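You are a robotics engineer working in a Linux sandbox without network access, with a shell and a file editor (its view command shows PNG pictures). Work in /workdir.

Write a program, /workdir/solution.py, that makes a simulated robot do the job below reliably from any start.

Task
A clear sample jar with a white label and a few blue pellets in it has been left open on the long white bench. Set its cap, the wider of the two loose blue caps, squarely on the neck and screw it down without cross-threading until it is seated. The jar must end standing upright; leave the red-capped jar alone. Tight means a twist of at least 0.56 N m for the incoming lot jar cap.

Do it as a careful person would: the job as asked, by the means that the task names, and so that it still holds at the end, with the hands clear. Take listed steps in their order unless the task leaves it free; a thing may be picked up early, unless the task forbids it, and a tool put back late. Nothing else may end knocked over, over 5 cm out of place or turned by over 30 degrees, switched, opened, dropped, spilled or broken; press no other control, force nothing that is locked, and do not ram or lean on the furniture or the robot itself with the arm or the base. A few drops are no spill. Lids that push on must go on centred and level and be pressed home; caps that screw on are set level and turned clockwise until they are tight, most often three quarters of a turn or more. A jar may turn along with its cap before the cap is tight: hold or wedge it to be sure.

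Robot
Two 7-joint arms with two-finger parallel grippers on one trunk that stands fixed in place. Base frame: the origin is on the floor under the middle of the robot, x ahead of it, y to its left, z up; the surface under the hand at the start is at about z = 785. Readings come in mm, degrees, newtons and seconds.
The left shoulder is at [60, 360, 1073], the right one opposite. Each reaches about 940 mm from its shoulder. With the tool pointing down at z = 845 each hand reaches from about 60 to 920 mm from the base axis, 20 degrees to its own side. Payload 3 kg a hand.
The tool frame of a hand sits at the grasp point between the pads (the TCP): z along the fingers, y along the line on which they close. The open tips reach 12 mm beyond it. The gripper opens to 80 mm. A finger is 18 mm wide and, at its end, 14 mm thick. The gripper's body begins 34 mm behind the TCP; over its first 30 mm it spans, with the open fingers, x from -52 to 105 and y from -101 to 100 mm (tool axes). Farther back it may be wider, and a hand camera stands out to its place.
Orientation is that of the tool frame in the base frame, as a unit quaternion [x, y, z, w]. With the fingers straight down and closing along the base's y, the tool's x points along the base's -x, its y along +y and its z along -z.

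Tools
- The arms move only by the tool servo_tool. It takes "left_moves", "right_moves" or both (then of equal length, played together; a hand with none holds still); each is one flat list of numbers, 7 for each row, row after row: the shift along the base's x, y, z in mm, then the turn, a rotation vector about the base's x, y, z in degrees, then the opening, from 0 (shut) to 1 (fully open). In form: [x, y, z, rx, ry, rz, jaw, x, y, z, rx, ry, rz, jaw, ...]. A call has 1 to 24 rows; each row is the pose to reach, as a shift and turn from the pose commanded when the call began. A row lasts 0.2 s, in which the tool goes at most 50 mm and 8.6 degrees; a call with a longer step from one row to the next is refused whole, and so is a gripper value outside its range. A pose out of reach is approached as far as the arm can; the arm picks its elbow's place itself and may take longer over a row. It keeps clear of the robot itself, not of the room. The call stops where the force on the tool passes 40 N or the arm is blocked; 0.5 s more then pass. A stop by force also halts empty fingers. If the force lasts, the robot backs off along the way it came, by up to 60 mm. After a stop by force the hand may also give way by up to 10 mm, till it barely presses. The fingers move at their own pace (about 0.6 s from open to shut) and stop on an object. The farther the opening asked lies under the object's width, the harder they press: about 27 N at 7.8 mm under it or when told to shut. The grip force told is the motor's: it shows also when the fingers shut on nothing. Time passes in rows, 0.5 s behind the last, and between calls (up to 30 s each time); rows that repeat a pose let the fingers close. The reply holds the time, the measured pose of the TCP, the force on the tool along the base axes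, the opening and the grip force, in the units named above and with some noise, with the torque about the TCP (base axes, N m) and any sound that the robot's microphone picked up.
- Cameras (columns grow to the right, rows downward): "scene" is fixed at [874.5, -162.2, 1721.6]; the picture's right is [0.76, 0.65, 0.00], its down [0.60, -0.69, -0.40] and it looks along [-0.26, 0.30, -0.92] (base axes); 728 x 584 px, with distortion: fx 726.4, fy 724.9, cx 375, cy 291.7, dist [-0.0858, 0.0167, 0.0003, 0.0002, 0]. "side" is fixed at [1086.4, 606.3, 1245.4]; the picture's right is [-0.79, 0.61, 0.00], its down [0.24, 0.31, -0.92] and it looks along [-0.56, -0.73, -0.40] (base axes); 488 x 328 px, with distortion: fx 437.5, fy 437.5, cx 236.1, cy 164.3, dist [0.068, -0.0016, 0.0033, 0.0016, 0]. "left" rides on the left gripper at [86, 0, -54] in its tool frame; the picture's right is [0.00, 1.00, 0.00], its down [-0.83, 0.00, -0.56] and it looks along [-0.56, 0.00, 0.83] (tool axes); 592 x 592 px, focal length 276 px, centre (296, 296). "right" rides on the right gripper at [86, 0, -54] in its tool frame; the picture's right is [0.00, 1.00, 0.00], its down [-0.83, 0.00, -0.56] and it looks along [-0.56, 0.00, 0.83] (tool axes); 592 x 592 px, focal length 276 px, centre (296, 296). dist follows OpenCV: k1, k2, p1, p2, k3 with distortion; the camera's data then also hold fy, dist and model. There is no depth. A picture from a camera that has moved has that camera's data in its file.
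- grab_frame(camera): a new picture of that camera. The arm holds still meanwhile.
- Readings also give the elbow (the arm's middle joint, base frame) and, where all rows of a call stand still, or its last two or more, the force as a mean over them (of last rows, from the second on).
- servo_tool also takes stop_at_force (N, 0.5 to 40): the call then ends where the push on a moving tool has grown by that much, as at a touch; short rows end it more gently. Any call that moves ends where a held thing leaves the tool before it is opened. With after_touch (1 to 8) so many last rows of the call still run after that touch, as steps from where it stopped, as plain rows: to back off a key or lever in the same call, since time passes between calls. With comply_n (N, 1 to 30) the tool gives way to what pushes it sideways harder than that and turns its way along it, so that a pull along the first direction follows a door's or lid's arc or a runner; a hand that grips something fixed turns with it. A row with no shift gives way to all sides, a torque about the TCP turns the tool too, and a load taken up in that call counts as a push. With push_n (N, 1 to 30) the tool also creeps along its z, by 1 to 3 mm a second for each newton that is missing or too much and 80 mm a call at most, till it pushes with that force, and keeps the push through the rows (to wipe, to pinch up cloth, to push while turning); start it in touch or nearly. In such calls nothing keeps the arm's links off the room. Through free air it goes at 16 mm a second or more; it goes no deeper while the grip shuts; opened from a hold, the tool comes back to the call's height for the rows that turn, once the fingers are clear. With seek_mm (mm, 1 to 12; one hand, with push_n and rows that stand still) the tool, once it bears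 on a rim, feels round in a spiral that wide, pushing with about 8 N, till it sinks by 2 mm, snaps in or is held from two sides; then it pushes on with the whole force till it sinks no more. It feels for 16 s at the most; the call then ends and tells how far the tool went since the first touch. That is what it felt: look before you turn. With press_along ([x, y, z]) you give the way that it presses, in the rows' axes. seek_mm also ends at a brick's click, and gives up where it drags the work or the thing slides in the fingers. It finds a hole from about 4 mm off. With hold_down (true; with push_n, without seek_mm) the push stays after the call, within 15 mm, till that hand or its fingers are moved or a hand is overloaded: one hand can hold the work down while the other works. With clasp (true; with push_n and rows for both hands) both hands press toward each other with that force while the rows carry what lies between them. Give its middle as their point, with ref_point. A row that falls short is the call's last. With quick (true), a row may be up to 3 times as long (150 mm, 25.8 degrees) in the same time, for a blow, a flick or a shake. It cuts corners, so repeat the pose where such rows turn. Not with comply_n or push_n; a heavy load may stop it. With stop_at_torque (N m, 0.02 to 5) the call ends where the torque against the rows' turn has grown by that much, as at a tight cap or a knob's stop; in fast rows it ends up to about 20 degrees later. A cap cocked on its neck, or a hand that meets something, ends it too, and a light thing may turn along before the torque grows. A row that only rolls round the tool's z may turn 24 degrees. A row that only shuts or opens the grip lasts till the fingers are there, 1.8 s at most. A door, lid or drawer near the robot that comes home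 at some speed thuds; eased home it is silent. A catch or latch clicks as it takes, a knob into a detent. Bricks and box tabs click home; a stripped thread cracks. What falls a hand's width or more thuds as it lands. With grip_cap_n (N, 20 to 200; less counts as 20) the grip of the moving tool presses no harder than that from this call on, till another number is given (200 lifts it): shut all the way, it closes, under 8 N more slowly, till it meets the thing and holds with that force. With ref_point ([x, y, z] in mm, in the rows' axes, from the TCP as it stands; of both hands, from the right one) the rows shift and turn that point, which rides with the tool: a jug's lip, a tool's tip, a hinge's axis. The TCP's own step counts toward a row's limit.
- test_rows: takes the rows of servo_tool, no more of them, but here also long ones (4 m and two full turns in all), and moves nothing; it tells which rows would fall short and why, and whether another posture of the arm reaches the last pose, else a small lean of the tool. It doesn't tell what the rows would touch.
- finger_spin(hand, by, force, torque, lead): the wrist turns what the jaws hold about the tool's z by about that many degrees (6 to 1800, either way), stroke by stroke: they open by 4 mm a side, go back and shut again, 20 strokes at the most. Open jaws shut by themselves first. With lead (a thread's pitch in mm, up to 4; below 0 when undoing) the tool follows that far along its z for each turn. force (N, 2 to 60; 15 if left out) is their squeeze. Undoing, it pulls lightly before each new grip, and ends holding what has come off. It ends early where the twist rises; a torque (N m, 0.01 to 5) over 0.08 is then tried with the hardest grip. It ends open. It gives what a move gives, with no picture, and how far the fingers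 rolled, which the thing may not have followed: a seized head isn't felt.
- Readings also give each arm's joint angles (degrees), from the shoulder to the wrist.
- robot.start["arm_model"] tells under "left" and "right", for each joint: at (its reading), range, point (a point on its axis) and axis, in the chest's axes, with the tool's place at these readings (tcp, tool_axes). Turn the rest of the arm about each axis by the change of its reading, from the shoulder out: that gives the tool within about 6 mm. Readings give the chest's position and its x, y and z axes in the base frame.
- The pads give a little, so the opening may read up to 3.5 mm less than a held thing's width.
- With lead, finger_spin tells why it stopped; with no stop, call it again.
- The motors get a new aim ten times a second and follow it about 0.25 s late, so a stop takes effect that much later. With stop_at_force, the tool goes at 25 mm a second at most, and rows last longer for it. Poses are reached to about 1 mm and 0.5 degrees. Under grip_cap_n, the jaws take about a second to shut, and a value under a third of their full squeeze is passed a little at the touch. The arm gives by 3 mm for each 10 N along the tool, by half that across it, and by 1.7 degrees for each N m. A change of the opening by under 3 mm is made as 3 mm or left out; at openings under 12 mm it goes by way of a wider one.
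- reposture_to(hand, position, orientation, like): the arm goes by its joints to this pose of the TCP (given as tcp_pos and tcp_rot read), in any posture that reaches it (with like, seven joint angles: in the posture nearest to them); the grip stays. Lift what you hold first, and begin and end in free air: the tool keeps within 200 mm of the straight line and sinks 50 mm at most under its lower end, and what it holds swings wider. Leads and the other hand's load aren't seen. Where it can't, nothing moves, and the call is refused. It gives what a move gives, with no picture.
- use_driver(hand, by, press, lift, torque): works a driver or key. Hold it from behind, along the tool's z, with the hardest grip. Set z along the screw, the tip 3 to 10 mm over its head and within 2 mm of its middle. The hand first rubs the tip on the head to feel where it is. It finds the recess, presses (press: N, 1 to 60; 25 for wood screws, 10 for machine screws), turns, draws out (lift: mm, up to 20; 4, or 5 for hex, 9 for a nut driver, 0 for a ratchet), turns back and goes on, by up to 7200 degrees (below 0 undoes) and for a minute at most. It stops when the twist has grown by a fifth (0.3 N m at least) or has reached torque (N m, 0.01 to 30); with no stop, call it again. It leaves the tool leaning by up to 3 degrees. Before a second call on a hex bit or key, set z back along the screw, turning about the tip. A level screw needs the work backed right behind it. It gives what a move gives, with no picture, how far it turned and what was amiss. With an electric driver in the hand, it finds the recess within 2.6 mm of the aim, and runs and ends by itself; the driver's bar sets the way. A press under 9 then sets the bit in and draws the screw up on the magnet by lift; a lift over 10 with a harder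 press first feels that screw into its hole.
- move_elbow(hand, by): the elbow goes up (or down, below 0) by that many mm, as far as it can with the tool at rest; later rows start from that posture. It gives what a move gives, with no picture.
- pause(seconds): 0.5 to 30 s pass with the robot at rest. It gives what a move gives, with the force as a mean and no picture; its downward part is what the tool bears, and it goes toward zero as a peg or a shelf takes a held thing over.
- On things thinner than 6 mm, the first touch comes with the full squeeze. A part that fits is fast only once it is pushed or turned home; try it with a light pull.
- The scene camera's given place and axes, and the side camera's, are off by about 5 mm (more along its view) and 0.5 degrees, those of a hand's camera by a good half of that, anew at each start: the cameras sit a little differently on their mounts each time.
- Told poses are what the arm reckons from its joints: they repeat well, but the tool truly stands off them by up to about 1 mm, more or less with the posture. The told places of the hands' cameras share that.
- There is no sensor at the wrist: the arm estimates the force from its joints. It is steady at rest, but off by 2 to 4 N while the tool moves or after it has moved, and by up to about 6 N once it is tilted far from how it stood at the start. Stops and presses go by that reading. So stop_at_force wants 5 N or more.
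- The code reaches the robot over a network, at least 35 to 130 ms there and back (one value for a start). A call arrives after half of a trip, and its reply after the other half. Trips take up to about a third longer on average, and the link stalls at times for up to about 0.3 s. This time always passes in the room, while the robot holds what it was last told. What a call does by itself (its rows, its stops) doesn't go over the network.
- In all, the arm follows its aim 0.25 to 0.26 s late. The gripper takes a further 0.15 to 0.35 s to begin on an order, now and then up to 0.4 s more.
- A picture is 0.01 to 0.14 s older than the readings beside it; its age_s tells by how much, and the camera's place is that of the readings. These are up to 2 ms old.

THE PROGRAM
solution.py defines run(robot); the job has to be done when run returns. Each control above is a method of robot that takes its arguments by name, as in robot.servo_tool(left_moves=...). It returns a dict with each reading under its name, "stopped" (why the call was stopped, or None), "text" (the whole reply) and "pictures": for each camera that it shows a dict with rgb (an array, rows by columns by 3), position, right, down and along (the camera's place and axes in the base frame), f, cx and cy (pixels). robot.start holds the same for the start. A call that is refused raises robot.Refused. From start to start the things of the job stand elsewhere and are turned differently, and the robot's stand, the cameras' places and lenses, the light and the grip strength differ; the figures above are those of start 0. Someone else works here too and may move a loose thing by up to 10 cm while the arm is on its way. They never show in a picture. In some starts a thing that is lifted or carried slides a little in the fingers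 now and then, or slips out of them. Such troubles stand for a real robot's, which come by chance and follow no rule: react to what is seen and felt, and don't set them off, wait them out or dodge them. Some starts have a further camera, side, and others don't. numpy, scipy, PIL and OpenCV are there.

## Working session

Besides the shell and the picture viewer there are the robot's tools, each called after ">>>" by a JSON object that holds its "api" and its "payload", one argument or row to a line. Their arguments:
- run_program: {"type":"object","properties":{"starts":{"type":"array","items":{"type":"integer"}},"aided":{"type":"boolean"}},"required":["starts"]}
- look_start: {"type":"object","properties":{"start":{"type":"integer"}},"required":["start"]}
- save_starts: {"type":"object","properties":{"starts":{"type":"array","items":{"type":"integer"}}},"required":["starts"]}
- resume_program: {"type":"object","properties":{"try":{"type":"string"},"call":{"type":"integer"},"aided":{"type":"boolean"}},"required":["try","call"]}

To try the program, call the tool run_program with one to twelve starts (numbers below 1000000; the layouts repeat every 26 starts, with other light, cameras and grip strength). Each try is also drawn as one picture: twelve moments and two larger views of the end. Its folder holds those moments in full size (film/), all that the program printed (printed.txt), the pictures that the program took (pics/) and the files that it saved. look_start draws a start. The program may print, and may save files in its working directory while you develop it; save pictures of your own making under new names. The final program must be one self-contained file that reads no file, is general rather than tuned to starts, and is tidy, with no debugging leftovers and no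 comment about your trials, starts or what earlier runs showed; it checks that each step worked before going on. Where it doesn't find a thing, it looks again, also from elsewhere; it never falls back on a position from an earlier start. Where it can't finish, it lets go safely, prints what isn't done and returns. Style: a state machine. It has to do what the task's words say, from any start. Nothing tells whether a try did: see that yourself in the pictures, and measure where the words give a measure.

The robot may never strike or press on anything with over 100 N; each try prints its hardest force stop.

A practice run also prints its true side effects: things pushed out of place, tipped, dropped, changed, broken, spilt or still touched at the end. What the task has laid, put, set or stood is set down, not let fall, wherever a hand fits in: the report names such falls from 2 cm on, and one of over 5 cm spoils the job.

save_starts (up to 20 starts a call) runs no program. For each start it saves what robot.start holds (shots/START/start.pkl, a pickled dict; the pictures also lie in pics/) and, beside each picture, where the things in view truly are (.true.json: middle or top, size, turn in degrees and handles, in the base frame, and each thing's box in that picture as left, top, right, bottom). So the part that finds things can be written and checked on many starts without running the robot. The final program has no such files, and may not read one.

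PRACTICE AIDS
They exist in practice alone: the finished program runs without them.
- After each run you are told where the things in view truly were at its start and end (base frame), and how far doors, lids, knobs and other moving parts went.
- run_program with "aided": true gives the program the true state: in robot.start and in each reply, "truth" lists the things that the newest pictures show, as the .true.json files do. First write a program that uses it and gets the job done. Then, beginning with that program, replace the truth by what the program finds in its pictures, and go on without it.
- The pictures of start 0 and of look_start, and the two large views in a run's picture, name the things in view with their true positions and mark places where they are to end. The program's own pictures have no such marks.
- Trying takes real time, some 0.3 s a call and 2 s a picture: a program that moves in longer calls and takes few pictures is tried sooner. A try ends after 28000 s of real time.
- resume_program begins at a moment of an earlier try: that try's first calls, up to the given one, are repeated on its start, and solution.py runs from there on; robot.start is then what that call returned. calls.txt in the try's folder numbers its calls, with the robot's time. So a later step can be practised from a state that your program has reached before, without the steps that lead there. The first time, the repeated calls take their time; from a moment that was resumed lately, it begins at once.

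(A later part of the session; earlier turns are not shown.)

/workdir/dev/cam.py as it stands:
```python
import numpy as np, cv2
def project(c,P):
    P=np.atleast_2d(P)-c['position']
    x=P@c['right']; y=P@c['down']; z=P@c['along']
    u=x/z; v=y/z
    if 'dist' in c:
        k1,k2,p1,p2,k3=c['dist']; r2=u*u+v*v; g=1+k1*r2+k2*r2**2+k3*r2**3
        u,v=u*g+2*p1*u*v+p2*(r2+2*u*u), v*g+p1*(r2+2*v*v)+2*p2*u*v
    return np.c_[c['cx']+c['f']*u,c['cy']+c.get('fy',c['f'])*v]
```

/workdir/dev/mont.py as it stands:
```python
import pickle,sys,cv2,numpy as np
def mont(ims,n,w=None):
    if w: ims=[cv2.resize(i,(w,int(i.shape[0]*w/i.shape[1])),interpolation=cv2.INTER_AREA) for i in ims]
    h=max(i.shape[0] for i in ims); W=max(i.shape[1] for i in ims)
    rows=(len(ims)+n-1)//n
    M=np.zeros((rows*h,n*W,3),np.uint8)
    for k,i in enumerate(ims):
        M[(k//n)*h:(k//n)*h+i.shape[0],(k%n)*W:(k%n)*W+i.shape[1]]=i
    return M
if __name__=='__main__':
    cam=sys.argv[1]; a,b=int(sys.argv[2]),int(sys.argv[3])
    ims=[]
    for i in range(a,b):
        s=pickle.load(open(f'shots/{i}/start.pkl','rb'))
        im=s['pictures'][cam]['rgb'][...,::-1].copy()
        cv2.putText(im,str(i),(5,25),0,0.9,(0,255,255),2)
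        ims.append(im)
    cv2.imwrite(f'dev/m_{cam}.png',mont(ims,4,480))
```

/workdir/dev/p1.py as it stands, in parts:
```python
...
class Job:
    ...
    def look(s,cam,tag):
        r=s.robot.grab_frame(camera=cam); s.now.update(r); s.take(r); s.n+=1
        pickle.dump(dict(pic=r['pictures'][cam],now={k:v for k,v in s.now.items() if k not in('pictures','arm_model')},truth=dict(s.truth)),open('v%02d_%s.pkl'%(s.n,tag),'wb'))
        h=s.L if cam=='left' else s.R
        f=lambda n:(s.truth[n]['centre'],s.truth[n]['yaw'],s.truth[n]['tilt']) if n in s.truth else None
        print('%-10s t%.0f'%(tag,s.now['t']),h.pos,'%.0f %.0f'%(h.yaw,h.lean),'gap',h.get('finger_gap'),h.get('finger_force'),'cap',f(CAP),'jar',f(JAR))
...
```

View /workdir/dev/v.png

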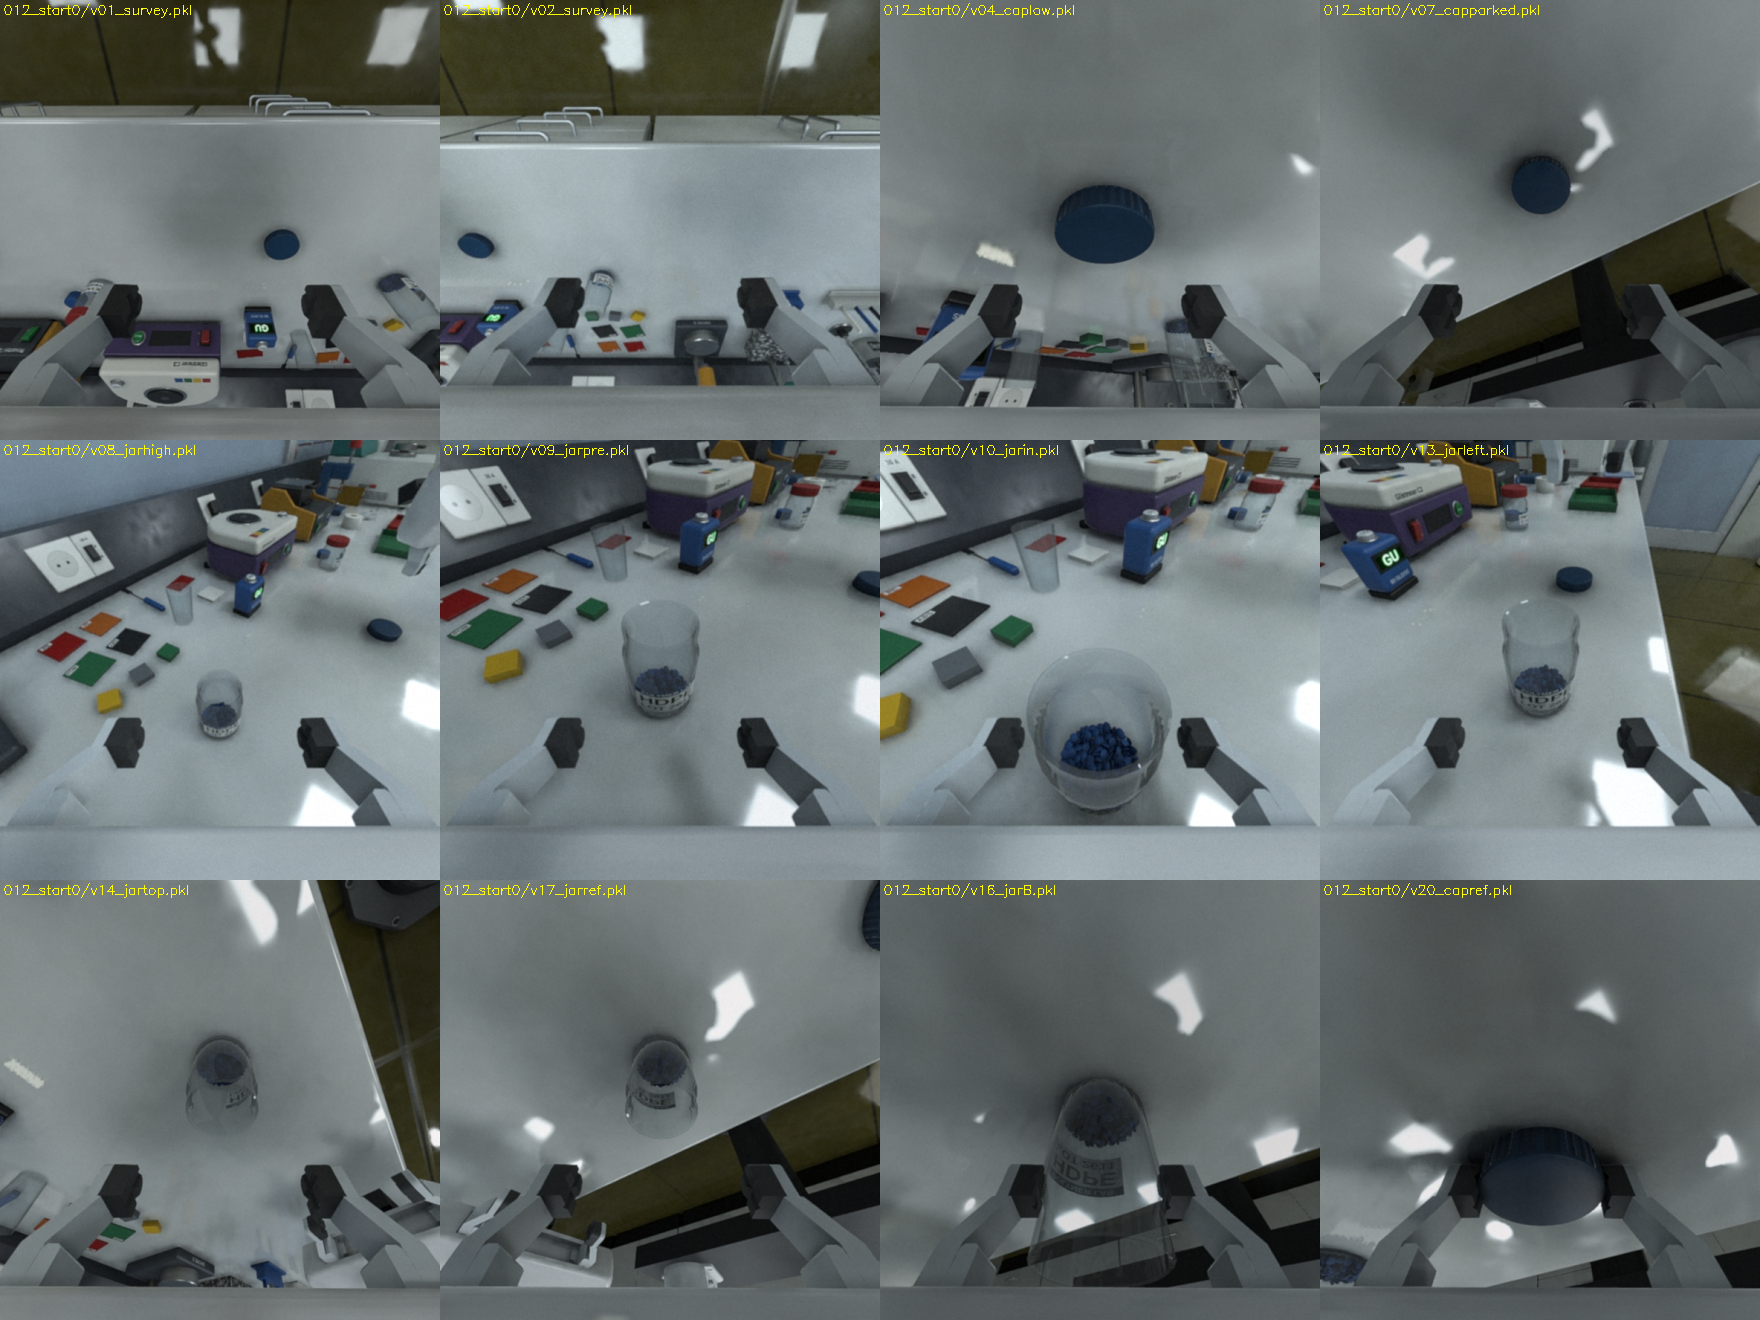

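```bash
cd /workdir; cat > dev/data.py <<'E'
import pickle,json,glob,numpy as np
JAR='incoming lot jar'; CAP='incoming lot jar cap'
CAPS={1:(830,-100),4:(830,-100),14:(780,-100),17:(830,-100)}
def start(i):
    s=pickle.load(open(f'/workdir/shots/{i}/start.pkl','rb')); T={}
    for k in (i,i%26,i%26+26):
        for f in glob.glob(f'/workdir/shots/{k}/pics/*.true.json'):
            for t in json.load(open(f))['things']: T.setdefault(t['name'],t)
    return s,T
E
cat > /tmp/t.py <<'E'
import sys; sys.path.insert(0,'dev')
from cam import *; from mont import mont; from data import *
def blue(c):
    im=cv2.GaussianBlur(c['rgb'].astype(np.float32),(0,0),1.0)
    g=np.stack(np.meshgrid(np.arange(660,950,15),np.arange(-400,400,15),[785]),-1).reshape(-1,3)
    u=project(c,g).round().astype(int); ok=(u[:,0]>=0)&(u[:,1]>=0)&(u[:,0]<im.shape[1])&(u[:,1]<im.shape[0])&((g-c['position'])@c['along']>20)
    w=np.median(im[u[ok,1],u[ok,0]],0)
    n=im/w
    return np.log((n[...,2]+.05)/(n[...,0]+.05)),np.log((n[...,1]+.05)/(n[...,0]+.05)),n
ims=[]
def add(c,p,lab):
    b,g,n=blue(c); u=project(c,p)[0]; k=np.linalg.norm(p-c['position'])/c['f']*1.1
    M=np.array([[k,0,75-k*u[0]],[0,k,75-k*u[1]]])
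    a=cv2.warpAffine(np.clip(n[...,::-1]*170,0,255).astype(np.uint8),M,(150,150),flags=cv2.INTER_CUBIC)
    d=cv2.warpAffine(cv2.applyColorMap(np.clip((b+.1)*360,0,255).astype(np.uint8),cv2.COLORMAP_JET),M,(150,150))
    cv2.putText(a,lab,(2,12),0,0.4,(0,0,255),1); ims.append(np.vstack([a,d]))
for cam in ('scene','left','right'):
    for i in (0,3,4,7,9,10,12,15,18,21,22,25):
        s,T=start(i); add(s['pictures'][cam],np.array(T[JAR]['centre'],float),f'{i} {cam}')
for f in sorted(glob.glob('runs/012_start0/v*.pkl')):
    if any(k in f for k in('survey','jarhigh','jarpre','jarin','jarleft','jartop','jarref','capover')):
        d=pickle.load(open(f,'rb')); add(d['pic'],np.array(d['truth'][JAR]['centre'],float),f[-14:])
cv2.imwrite('dev/v.png',mont(ims,12))
E
python3 /tmp/t.py
```

```text
(no output)
```

View /workdir/dev/v.png

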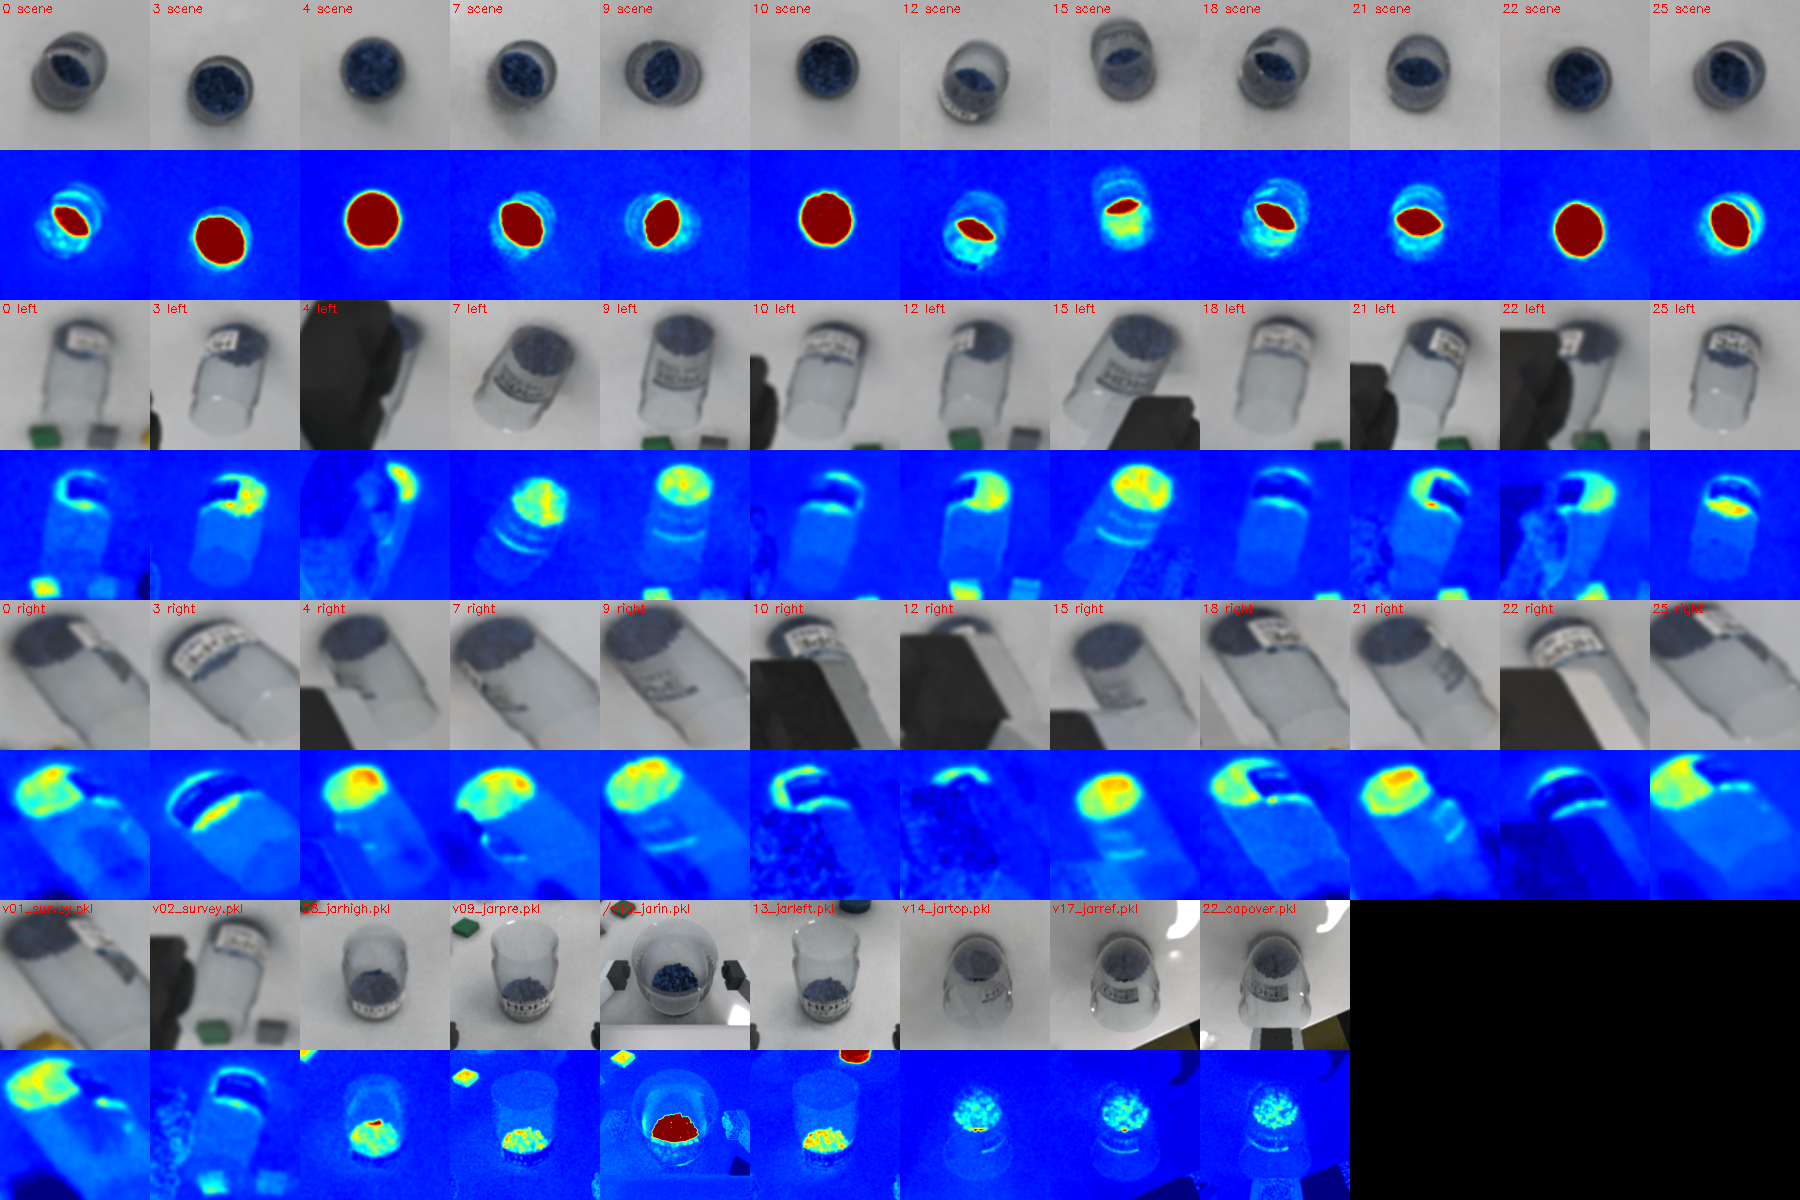

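```bash
cd /workdir; cat > /tmp/t.py <<'E'
import sys,glob; sys.path.insert(0,'dev')
from cam import *; from mont import mont; from data import *
ims=[]
for f,off in [('runs/012_start0/*jarpre*',(0,0)),('runs/012_start0/*jarleft*',(0,0)),('runs/004_start11/a4.pkl',(0,0)),('runs/003_start11/a0.pkl',(0,0))]:
    d=pickle.load(open(glob.glob(f)[0],'rb')); c=d['pic']; p=np.array(d['truth'][JAR]['centre'],float)
    # billboard through the axis, facing the camera: 5 px per mm
    v=p[:2]-c['position'][:2]; v/=np.linalg.norm(v); s=np.array([v[1],-v[0]])
    a,z=np.meshgrid(np.arange(-45,45,.2),np.arange(125,-40,-.2))
    P=np.stack([p[0]+a*s[0],p[1]+a*s[1],785+z],-1)
    U=project(c,P.reshape(-1,3)).reshape(*a.shape,2).astype(np.float32)
    im=cv2.remap(c['rgb'][...,::-1],U[...,0],U[...,1],cv2.INTER_CUBIC).astype(float)
    im=np.clip((im-np.median(im))*2.5+150,0,255).astype(np.uint8)
    for zz in range(0,100,10): cv2.line(im,(0,int((125-zz)*5)),(20,int((125-zz)*5)),(0,0,255),1); cv2.putText(im,str(zz),(22,int((125-zz)*5)+4),0,.4,(0,0,255))
    for aa in (-28,0,28): cv2.line(im,(int((aa+45)*5),0),(int((aa+45)*5),40),(0,0,255),1)
    ims.append(im)
cv2.imwrite('dev/v.png',mont(ims,4,380))
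E
python3 /tmp/t.py
```

```text
(no output)
```

View /workdir/dev/v.png

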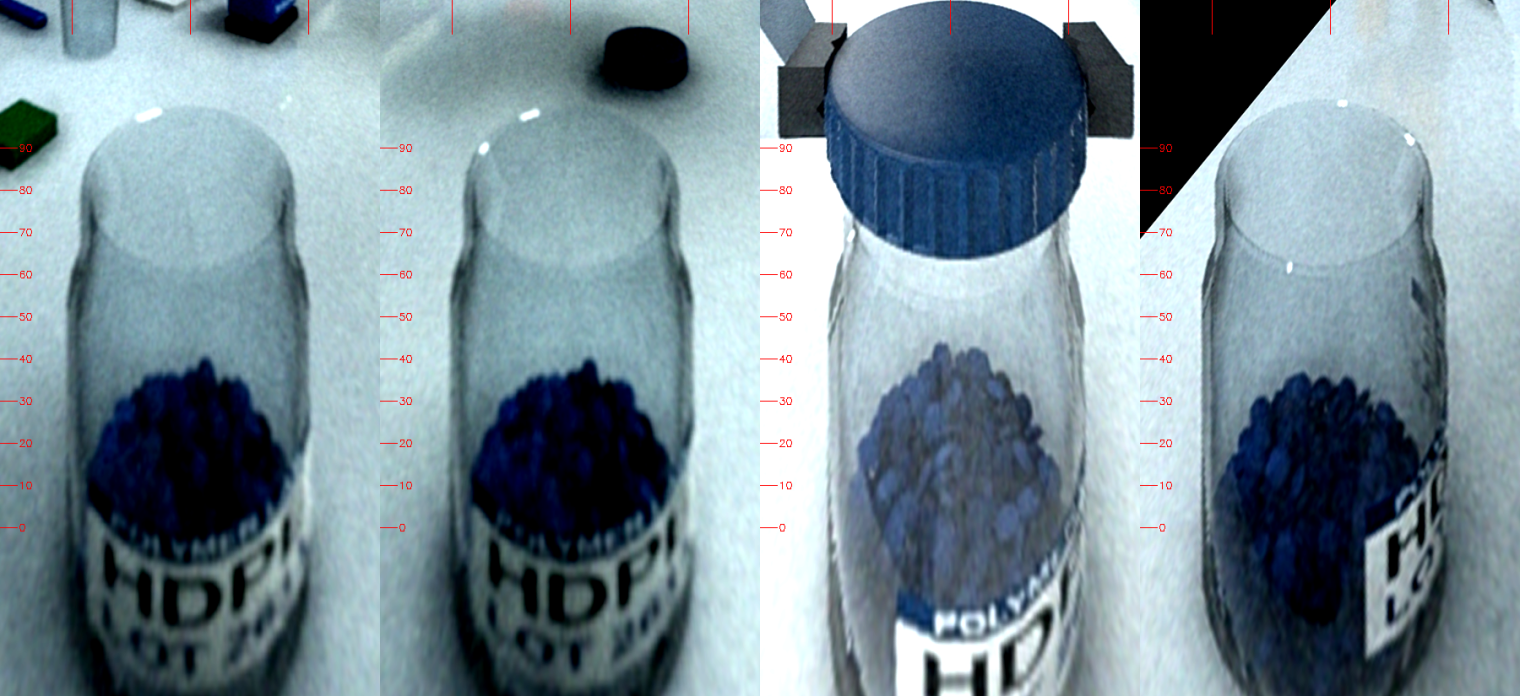

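```bash
cd /workdir; ls; ls dev runs; cat dev/p1.py; nproc
```

```text
dev
pics
runs
shots
solution.py
start0
dev:
cam.py
data.py
e1.py
e2.py
e3.py
e4.py
e5.py
e6.py
e7.py
kin.py
lib.py
m_left.png
m_right.png
m_scene.png
m_side.png
mont.py
p1.py
v.png
v.py
vp.py

runs:
003_start11
004_start11
005_start11
006_start11
007_start11
008_start11
009_start11
010_start11
011_start0
012_start0
import numpy as np, cv2, pickle
from scipy.spatial.transform import Rotation as Rot
np.set_printoptions(precision=1,suppress=True,linewidth=200)
JAR='incoming lot jar'; CAP='incoming lot jar cap'
DOWN=Rot.from_quat([0,1,0,0]); BENCH=785.
def attitude(yaw,lean): return Rot.from_euler('ZY',[yaw,-lean],degrees=True)*DOWN
def at(xy,z): return np.array([xy[0],xy[1],z],float)
class Hand:
    def __init__(s,job,name):
        s.job=job; s.name=name; s.jaw=1.; s.yaw=0.; s.lean=0.
    def get(s,k): return s.job.now[s.name+'_'+k]
    @property
    def pos(s): return np.array(s.get('tcp_pos'),float)
    @property
    def rot(s): return Rot.from_quat(s.get('tcp_rot'))
    def sync(s):
        y,z=s.rot.apply([[0,1,0],[0,0,1]])
        a=np.degrees(np.arctan2(-y[0],y[1])); s.yaw+=(a-s.yaw+180)%360-180
        s.lean=np.degrees(np.arctan2(z[0]*y[1]-z[1]*y[0],-z[2]))
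    def send(s,rows,**kw):
        r=s.job.robot.servo_tool(**{s.name+'_moves':[float(v) for row in rows for v in (*row,s.jaw)]},**kw)
        s.job.now.update(r); s.sync()
        if r['stopped']: print('   STOP',s.name,r['stopped'][:90])
        return r['stopped']
    def move(s,pos=None,yaw=None,lean=None,step=35,turn=7.5,**kw):
        goal=np.r_[s.pos if pos is None else pos,s.yaw if yaw is None else yaw,s.lean if lean is None else lean]
        for _ in range(8):
            here=np.r_[s.pos,s.yaw,s.lean]; d=goal-here
            n=max(1,int(np.ceil(max(np.linalg.norm(d[:3])/step,np.linalg.norm(d[3:])/turn))))
            rows=[]
            for k in range(1,min(n,20)+1):
                w=here+d*k/n
                rows.append(np.r_[w[:3]-here[:3],(attitude(*w[3:])*s.rot.inv()).as_rotvec(degrees=True)])
            st=s.send(rows,**kw)
            if st or n<=20: return st
    def jaws(s,j):
        s.jaw=j; s.send([np.zeros(6)]*2); return s.get('finger_gap')
class Job:
    def __init__(s,robot):
        s.robot=robot; s.now=dict(robot.start); s.L=Hand(s,'left'); s.R=Hand(s,'right'); s.truth={}; s.n=0; s.take(robot.start)
    def take(s,r):
        for t in r.get('truth') or []: s.truth[t['name']]=t
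    def look(s,cam,tag):
        r=s.robot.grab_frame(camera=cam); s.now.update(r); s.take(r); s.n+=1
        pickle.dump(dict(pic=r['pictures'][cam],now={k:v for k,v in s.now.items() if k not in('pictures','arm_model')},truth=dict(s.truth)),open('v%02d_%s.pkl'%(s.n,tag),'wb'))
        h=s.L if cam=='left' else s.R
        f=lambda n:(s.truth[n]['centre'],s.truth[n]['yaw'],s.truth[n]['tilt']) if n in s.truth else None
        print('%-10s t%.0f'%(tag,s.now['t']),h.pos,'%.0f %.0f'%(h.yaw,h.lean),'gap',h.get('finger_gap'),h.get('finger_force'),'cap',f(CAP),'jar',f(JAR))
    def xy(s,n): return np.array(s.truth[n]['centre'][:2],float)
    def run(s):
        L,R=s.L,s.R
        W=np.array([720.,0]); P=np.array([720.,-210]); A,Bq=55.,145.
        R.move(at([640,-200],1000)); s.look('right','survey')
        L.move(at([600,260],1040),0,0); s.look('left','survey')
        # park the cap
        for _ in range(3):
            c=s.xy(CAP); j=s.xy(JAR); d=j-c
            yaw=np.degrees(np.arctan2(d[1],d[0])) if np.linalg.norm(d)<170 else 40
            lean=15 if np.linalg.norm(c-[60,-360])>765 or np.linalg.norm(d)<110 else 0
            R.move(at(c,925),yaw,lean); s.look('right','caphigh')
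            if np.linalg.norm(s.xy(CAP)-c)>5 or np.linalg.norm(s.xy(JAR)-j)>5: continue
            R.move(at(c,840)); s.look('right','caplow')
            if np.linalg.norm(s.xy(CAP)-c)<5: break
            R.move(at(c,925))
        zc=799.5+lean/10
        R.move(at(c,zc),step=10); R.jaws(0); s.look('right','capgrip')
        R.move(at(c,zc+12),step=10); R.move(at(P,zc+12),A,lean,step=25); s.look('right','capcarry')
        R.move(at(P,zc-2),step=3,stop_at_force=6); p1=R.pos; y1=R.rot.apply([0,1,0]); R.jaws(1)
        R.move(at(P,925)); R.move(at(P,925),Bq,0); s.look('right','capparked')
        # fetch the jar
        for _ in range(3):
            j=s.xy(JAR); r=np.linalg.norm(j-[60,360]); yawL=float(np.interp(r,[780,880],[105,135]))
            z=attitude(yawL,-75).apply([0,0,1]); g=at(j,835)-5*z
            L.move(g-z*90+[0,0,100],yawL,-75); s.look('left','jarhigh')
            if np.linalg.norm(s.xy(JAR)-j)>5: continue
            L.move(g-z*70); s.look('left','jarpre')
            if np.linalg.norm(s.xy(JAR)-j)<5: break
            L.move(L.pos+[0,0,100])
        home=j
        L.move(g,step=12); s.look('left','jarin'); L.jaws(0); s.look('left','jargrip')
        z2=attitude(105,-75).apply([0,0,1]); gW=at(W,835)-5*z2
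        L.move(g+[0,0,6],step=5); L.move(gW+[0,0,6],105,-75,step=20); s.look('left','jarcarry')
        L.move(gW-[0,0,2],step=2,stop_at_force=6); L.jaws(1); L.move(gW-z2*70,step=20); s.look('left','jarleft'); L.move(gW-z2*170)
        # centre the jar
        R.move(at(W,930),A,0); s.look('right','jartop'); j=s.xy(JAR)
        R.move(at(j,845),step=15); R.jaws(0); ja=R.pos; ya=R.rot.apply([0,1,0]); s.look('right','jarA'); R.jaws(1)
        R.move(at(j,845),Bq,0); R.jaws(0); jb=R.pos; yb=R.rot.apply([0,1,0]); s.look('right','jarB'); R.jaws(1)
        axis=np.linalg.solve([ya[:2],yb[:2]],[ya[:2]@ja[:2],yb[:2]@jb[:2]]); print('axis',axis)
        R.move(at(j,930)); s.look('right','jarref')
        # pick
        R.move(at(P,925),Bq,0); s.look('right','cap2high'); c=s.xy(CAP)
        R.move(at(c,840)); s.look('right','cap2low'); R.move(at(c,799.5),step=10); R.jaws(0); p2=R.pos; y2=R.rot.apply([0,1,0]); s.look('right','capref')
        cc=np.linalg.solve([y1[:2],y2[:2]],[y1[:2]@p1[:2],y2[:2]@p2[:2]]); off=cc-p2[:2]; print('cap offset',off)
        dz=p2[2]-BENCH
        R.move(at(c,900),step=20); s.look('right','caplift'); R.move(at(axis-off,900),Bq,0,step=25); s.look('right','capover')
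        R.move(at(axis-off,873+dz),Bq,0,step=6)
        for _ in range(3):
            e=axis-off-R.pos[:2]; print('  err',e)
            if np.linalg.norm(e)<0.3: break
            R.send([np.r_[e,0,0,0,0]])
        s.look('right','capnear')
        R.send([[0,0,-1.5*k,0,0,0] for k in range(1,11)],stop_at_force=6); print('  err',axis-off-R.pos[:2],'bottom',R.pos[2]-dz); s.look('right','capset')
        if R.pos[2]-dz>864:
            print('MISSED'); R.move(R.pos+[0,0,30]); return
        R.send([np.zeros(6)]*3,push_n=12)
        for k in range(2):
            R.send([[0,0,0,0,0,-7.5*k] for k in range(1,15)],push_n=15); s.look('right','rundown')
        R.jaws(1); print(R.pos); R.move(R.pos+[0,0,70]); s.look('right','capped'); j=s.xy(JAR)
        zr=attitude(125,40).apply([0,0,1])
        R.move(at(j,867)-zr*130,125,40)
        g=at(j,835)-5*z2; L.move(g-z2*70,105,-75); s.look('left','holdpre'); L.move(g,step=12); L.jaws(0); s.look('left','hold'); s.look('right','turnpre')
        j=s.xy(JAR)
        R.move(at(j,867)-zr*4,step=15); s.look('right','turnin')
        for stroke in range(5):
            R.jaws(0); t0=np.array([R.get('ft_torque')[2],L.get('ft_torque')[2],L.yaw]); done=False
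            for k in range(8):
                z=R.rot.apply([0,0,1])
                R.send([[0,0,0,0,0,-2.5],[0,0,0,0,0,-5],[0,0,0,0,0,-5]],ref_point=[float(v) for v in z*4])
                t=np.array([R.get('ft_torque')[2],L.get('ft_torque')[2],L.yaw])-t0
                est=np.array([t[0],-t[1],-t[2]/1.7]); print('   %.0f'%R.yaw,np.round(est*100))
                if est.mean()>0.9: done=True; break
            s.look('right','stroke'); R.jaws(1)
            if done: break
            R.move(at(j,867)-zr*4,125,40)
        R.move(R.pos-R.rot.apply([0,0,1])*100); s.look('right','tight'); R.move(at([620,-300],1000),60,0)
        z=attitude(yawL,-75).apply([0,0,1]); g=at(home,835)-5*z
        L.move(L.pos+[0,0,6],step=5); L.move(g+[0,0,6],yawL,-75,step=20); s.look('left','backcarry')
        L.move(g-[0,0,2],step=2,stop_at_force=6); L.jaws(1); L.move(g-z*70,step=20); s.look('left','backleft'); L.move(L.pos+[-30,30,100])
def run(robot): Job(robot).run()
2
```

```bash
cd /workdir; cat dev/cam.py dev/data.py dev/v.py dev/vp.py dev/kin.py; cat shots/0/pics/*scene*.json | head -150
```

```text
import numpy as np, cv2
def project(c,P):
    P=np.atleast_2d(P)-c['position']
    x=P@c['right']; y=P@c['down']; z=P@c['along']
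    u=x/z; v=y/z
    if 'dist' in c:
        k1,k2,p1,p2,k3=c['dist']; r2=u*u+v*v; g=1+k1*r2+k2*r2**2+k3*r2**3
        u,v=u*g+2*p1*u*v+p2*(r2+2*u*u), v*g+p1*(r2+2*v*v)+2*p2*u*v
    return np.c_[c['cx']+c['f']*u,c['cy']+c.get('fy',c['f'])*v]
import pickle,json,glob,numpy as np
JAR='incoming lot jar'; CAP='incoming lot jar cap'
CAPS={1:(830,-100),4:(830,-100),14:(780,-100),17:(830,-100)}
def start(i):
    s=pickle.load(open(f'/workdir/shots/{i}/start.pkl','rb')); T={}
    for k in (i,i%26,i%26+26):
        for f in glob.glob(f'/workdir/shots/{k}/pics/*.true.json'):
            for t in json.load(open(f))['things']: T.setdefault(t['name'],t)
    return s,T
import sys,cv2
sys.path.insert(0,'/workdir/dev')
from mont import mont
# usage: v.py ncols width file[:x0,y0,x1,y1] ...
n=int(sys.argv[1]); w=int(sys.argv[2]); ims=[]
for a in sys.argv[3:]:
    f,*c=a.split(':'); im=cv2.imread(f)
    if c:
        x0,y0,x1,y1=map(int,c[0].split(',')); im=im[y0:y1,x0:x1]
    im=cv2.resize(im,(w,int(im.shape[0]*w/im.shape[1])),interpolation=cv2.INTER_CUBIC if w>im.shape[1] else cv2.INTER_AREA)
    cv2.putText(im,'/'.join(f.split('/')[-3::2]),(3,14),0,0.45,(0,255,255),1)
    ims.append(im)
cv2.imwrite('/workdir/dev/v.png',mont(ims,n))
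import sys,cv2,pickle,glob
sys.path.insert(0,'/workdir/dev')
from mont import mont
n=int(sys.argv[1]); w=int(sys.argv[2]); ims=[]
for a in sys.argv[3:]:
    f,*c=a.split(':'); f=sorted(glob.glob(f))[0]; im=pickle.load(open(f,'rb'))['pic']['rgb'][...,::-1].copy()
    if c:
        x0,y0,x1,y1=map(int,c[0].split(',')); im=im[y0:y1,x0:x1]
    im=cv2.resize(im,(w,int(im.shape[0]*w/im.shape[1])),interpolation=cv2.INTER_CUBIC if w>im.shape[1] else cv2.INTER_AREA)
    cv2.putText(im,'/'.join(f.split('/')[-2:]),(3,14),0,0.45,(0,255,255),1)
    ims.append(im)
cv2.imwrite('/workdir/dev/v.png',mont(ims,n))
import numpy as np, pickle
from scipy.spatial.transform import Rotation as Rot
from scipy.optimize import least_squares
class Arm:
    def __init__(s,start,hand):
        m=start['arm_model'][hand]
        s.q0=np.array(m['at']); s.rng=np.array(m['range']); s.P=np.array(m['point']); s.A=np.array(m['axis'])
        s.A/=np.linalg.norm(s.A,axis=1)[:,None]
        s.tcp=np.array(m['tcp']); s.R=np.array(m['tool_axes']).T; s.chest=np.array(start['chest position'])
    def fk(s,q,pts=False):
        R=np.eye(3); t=np.zeros(3); out=[]
        for i in range(7):
            out.append(R@s.P[i]+t+s.chest)
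            Ri=Rot.from_rotvec(s.A[i]*np.radians(q[i]-s.q0[i])).as_matrix()
            t=t+R@(s.P[i]-Ri@s.P[i]); R=R@Ri
        if pts: return R@s.tcp+t+s.chest,R@s.R,np.array(out)
        return R@s.tcp+t+s.chest,R@s.R
    def ik(s,p,R,q,w=0.02,m=3):
        def f(x):
            a,b=s.fk(x)
            return np.r_[a-p,Rot.from_matrix(b@R.T).as_rotvec()*300,w*(x-q)]
        r=least_squares(f,np.clip(q,s.rng[:,0]+m+.1,s.rng[:,1]-m-.1),bounds=(s.rng[:,0]+m,s.rng[:,1]-m))
        return r.x,np.linalg.norm(r.fun[:6])
def pose(az,lean,camup=False):
    # tool z leans from straight down by `lean` toward azimuth az
    R=Rot.from_euler('z',az,degrees=True)*Rot.from_euler('y',-lean,degrees=True)*Rot.from_quat([0,1,0,0])
    if camup: R=R*Rot.from_euler('z',180,degrees=True)
    return R.as_matrix()
{"position": [874.5, -162.2, 1721.6], "right": [0.7562, 0.6543, 0.0], "down": [0.6006, -0.6941, -0.3969], "along": [-0.2597, 0.3001, -0.9179], "f": 726.4, "cx": 375.0, "cy": 291.7, "fy": 724.9, "dist": [-0.0858, 0.0167, 0.0003, 0.0002, 0], "model": "radial", "age_s": 0.089}{"time_s": 0.0, "things": [{"name": "incoming lot jar", "centre": [877.0, 130.0, 827.0], "size": [56.0, 56.0, 85.0], "yaw": -132.0, "tilt": 0, "foot_top_z": [785.0, 870.0], "box": [498, 383, 552, 440]}, {"name": "incoming lot jar cap", "centre": [780.0, -100.0, 792.0], "size": [56.0, 56.0, 15.0], "yaw": -90.0, "tilt": 0, "foot_top_z": [785.0, 800.0], "box": [323, 483, 370, 531]}, {"name": "retain jar cap", "centre": [895.0, -435.0, 856.0], "size": [56.0, 56.0, 15.0], "yaw": -90.0, "tilt": 0, "foot_top_z": [848.0, 863.0]}, {"name": "gloss meter button", "centre": [980.0, -120.0, 859.0], "handles": [[980.0, -120.0, 863.0]], "moves": "slides", "axis": [0.0, 0.0, -1.0], "now": -0.0, "shut_open": [0.0, 4.0]}, {"name":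 "retain jar", "centre": [895.0, -435.0, 822.0], "size": [56.0, 56.0, 75.0], "yaw": -90.0, "tilt": 0, "foot_top_z": [785.0, 860.0]}, {"name": "gloss meter", "centre": [980.0, -120.0, 820.0], "size": [58.0, 42.0, 70.0], "yaw": -90.0, "tilt": 0, "foot_top_z": [785.0, 855.0]}]}
```

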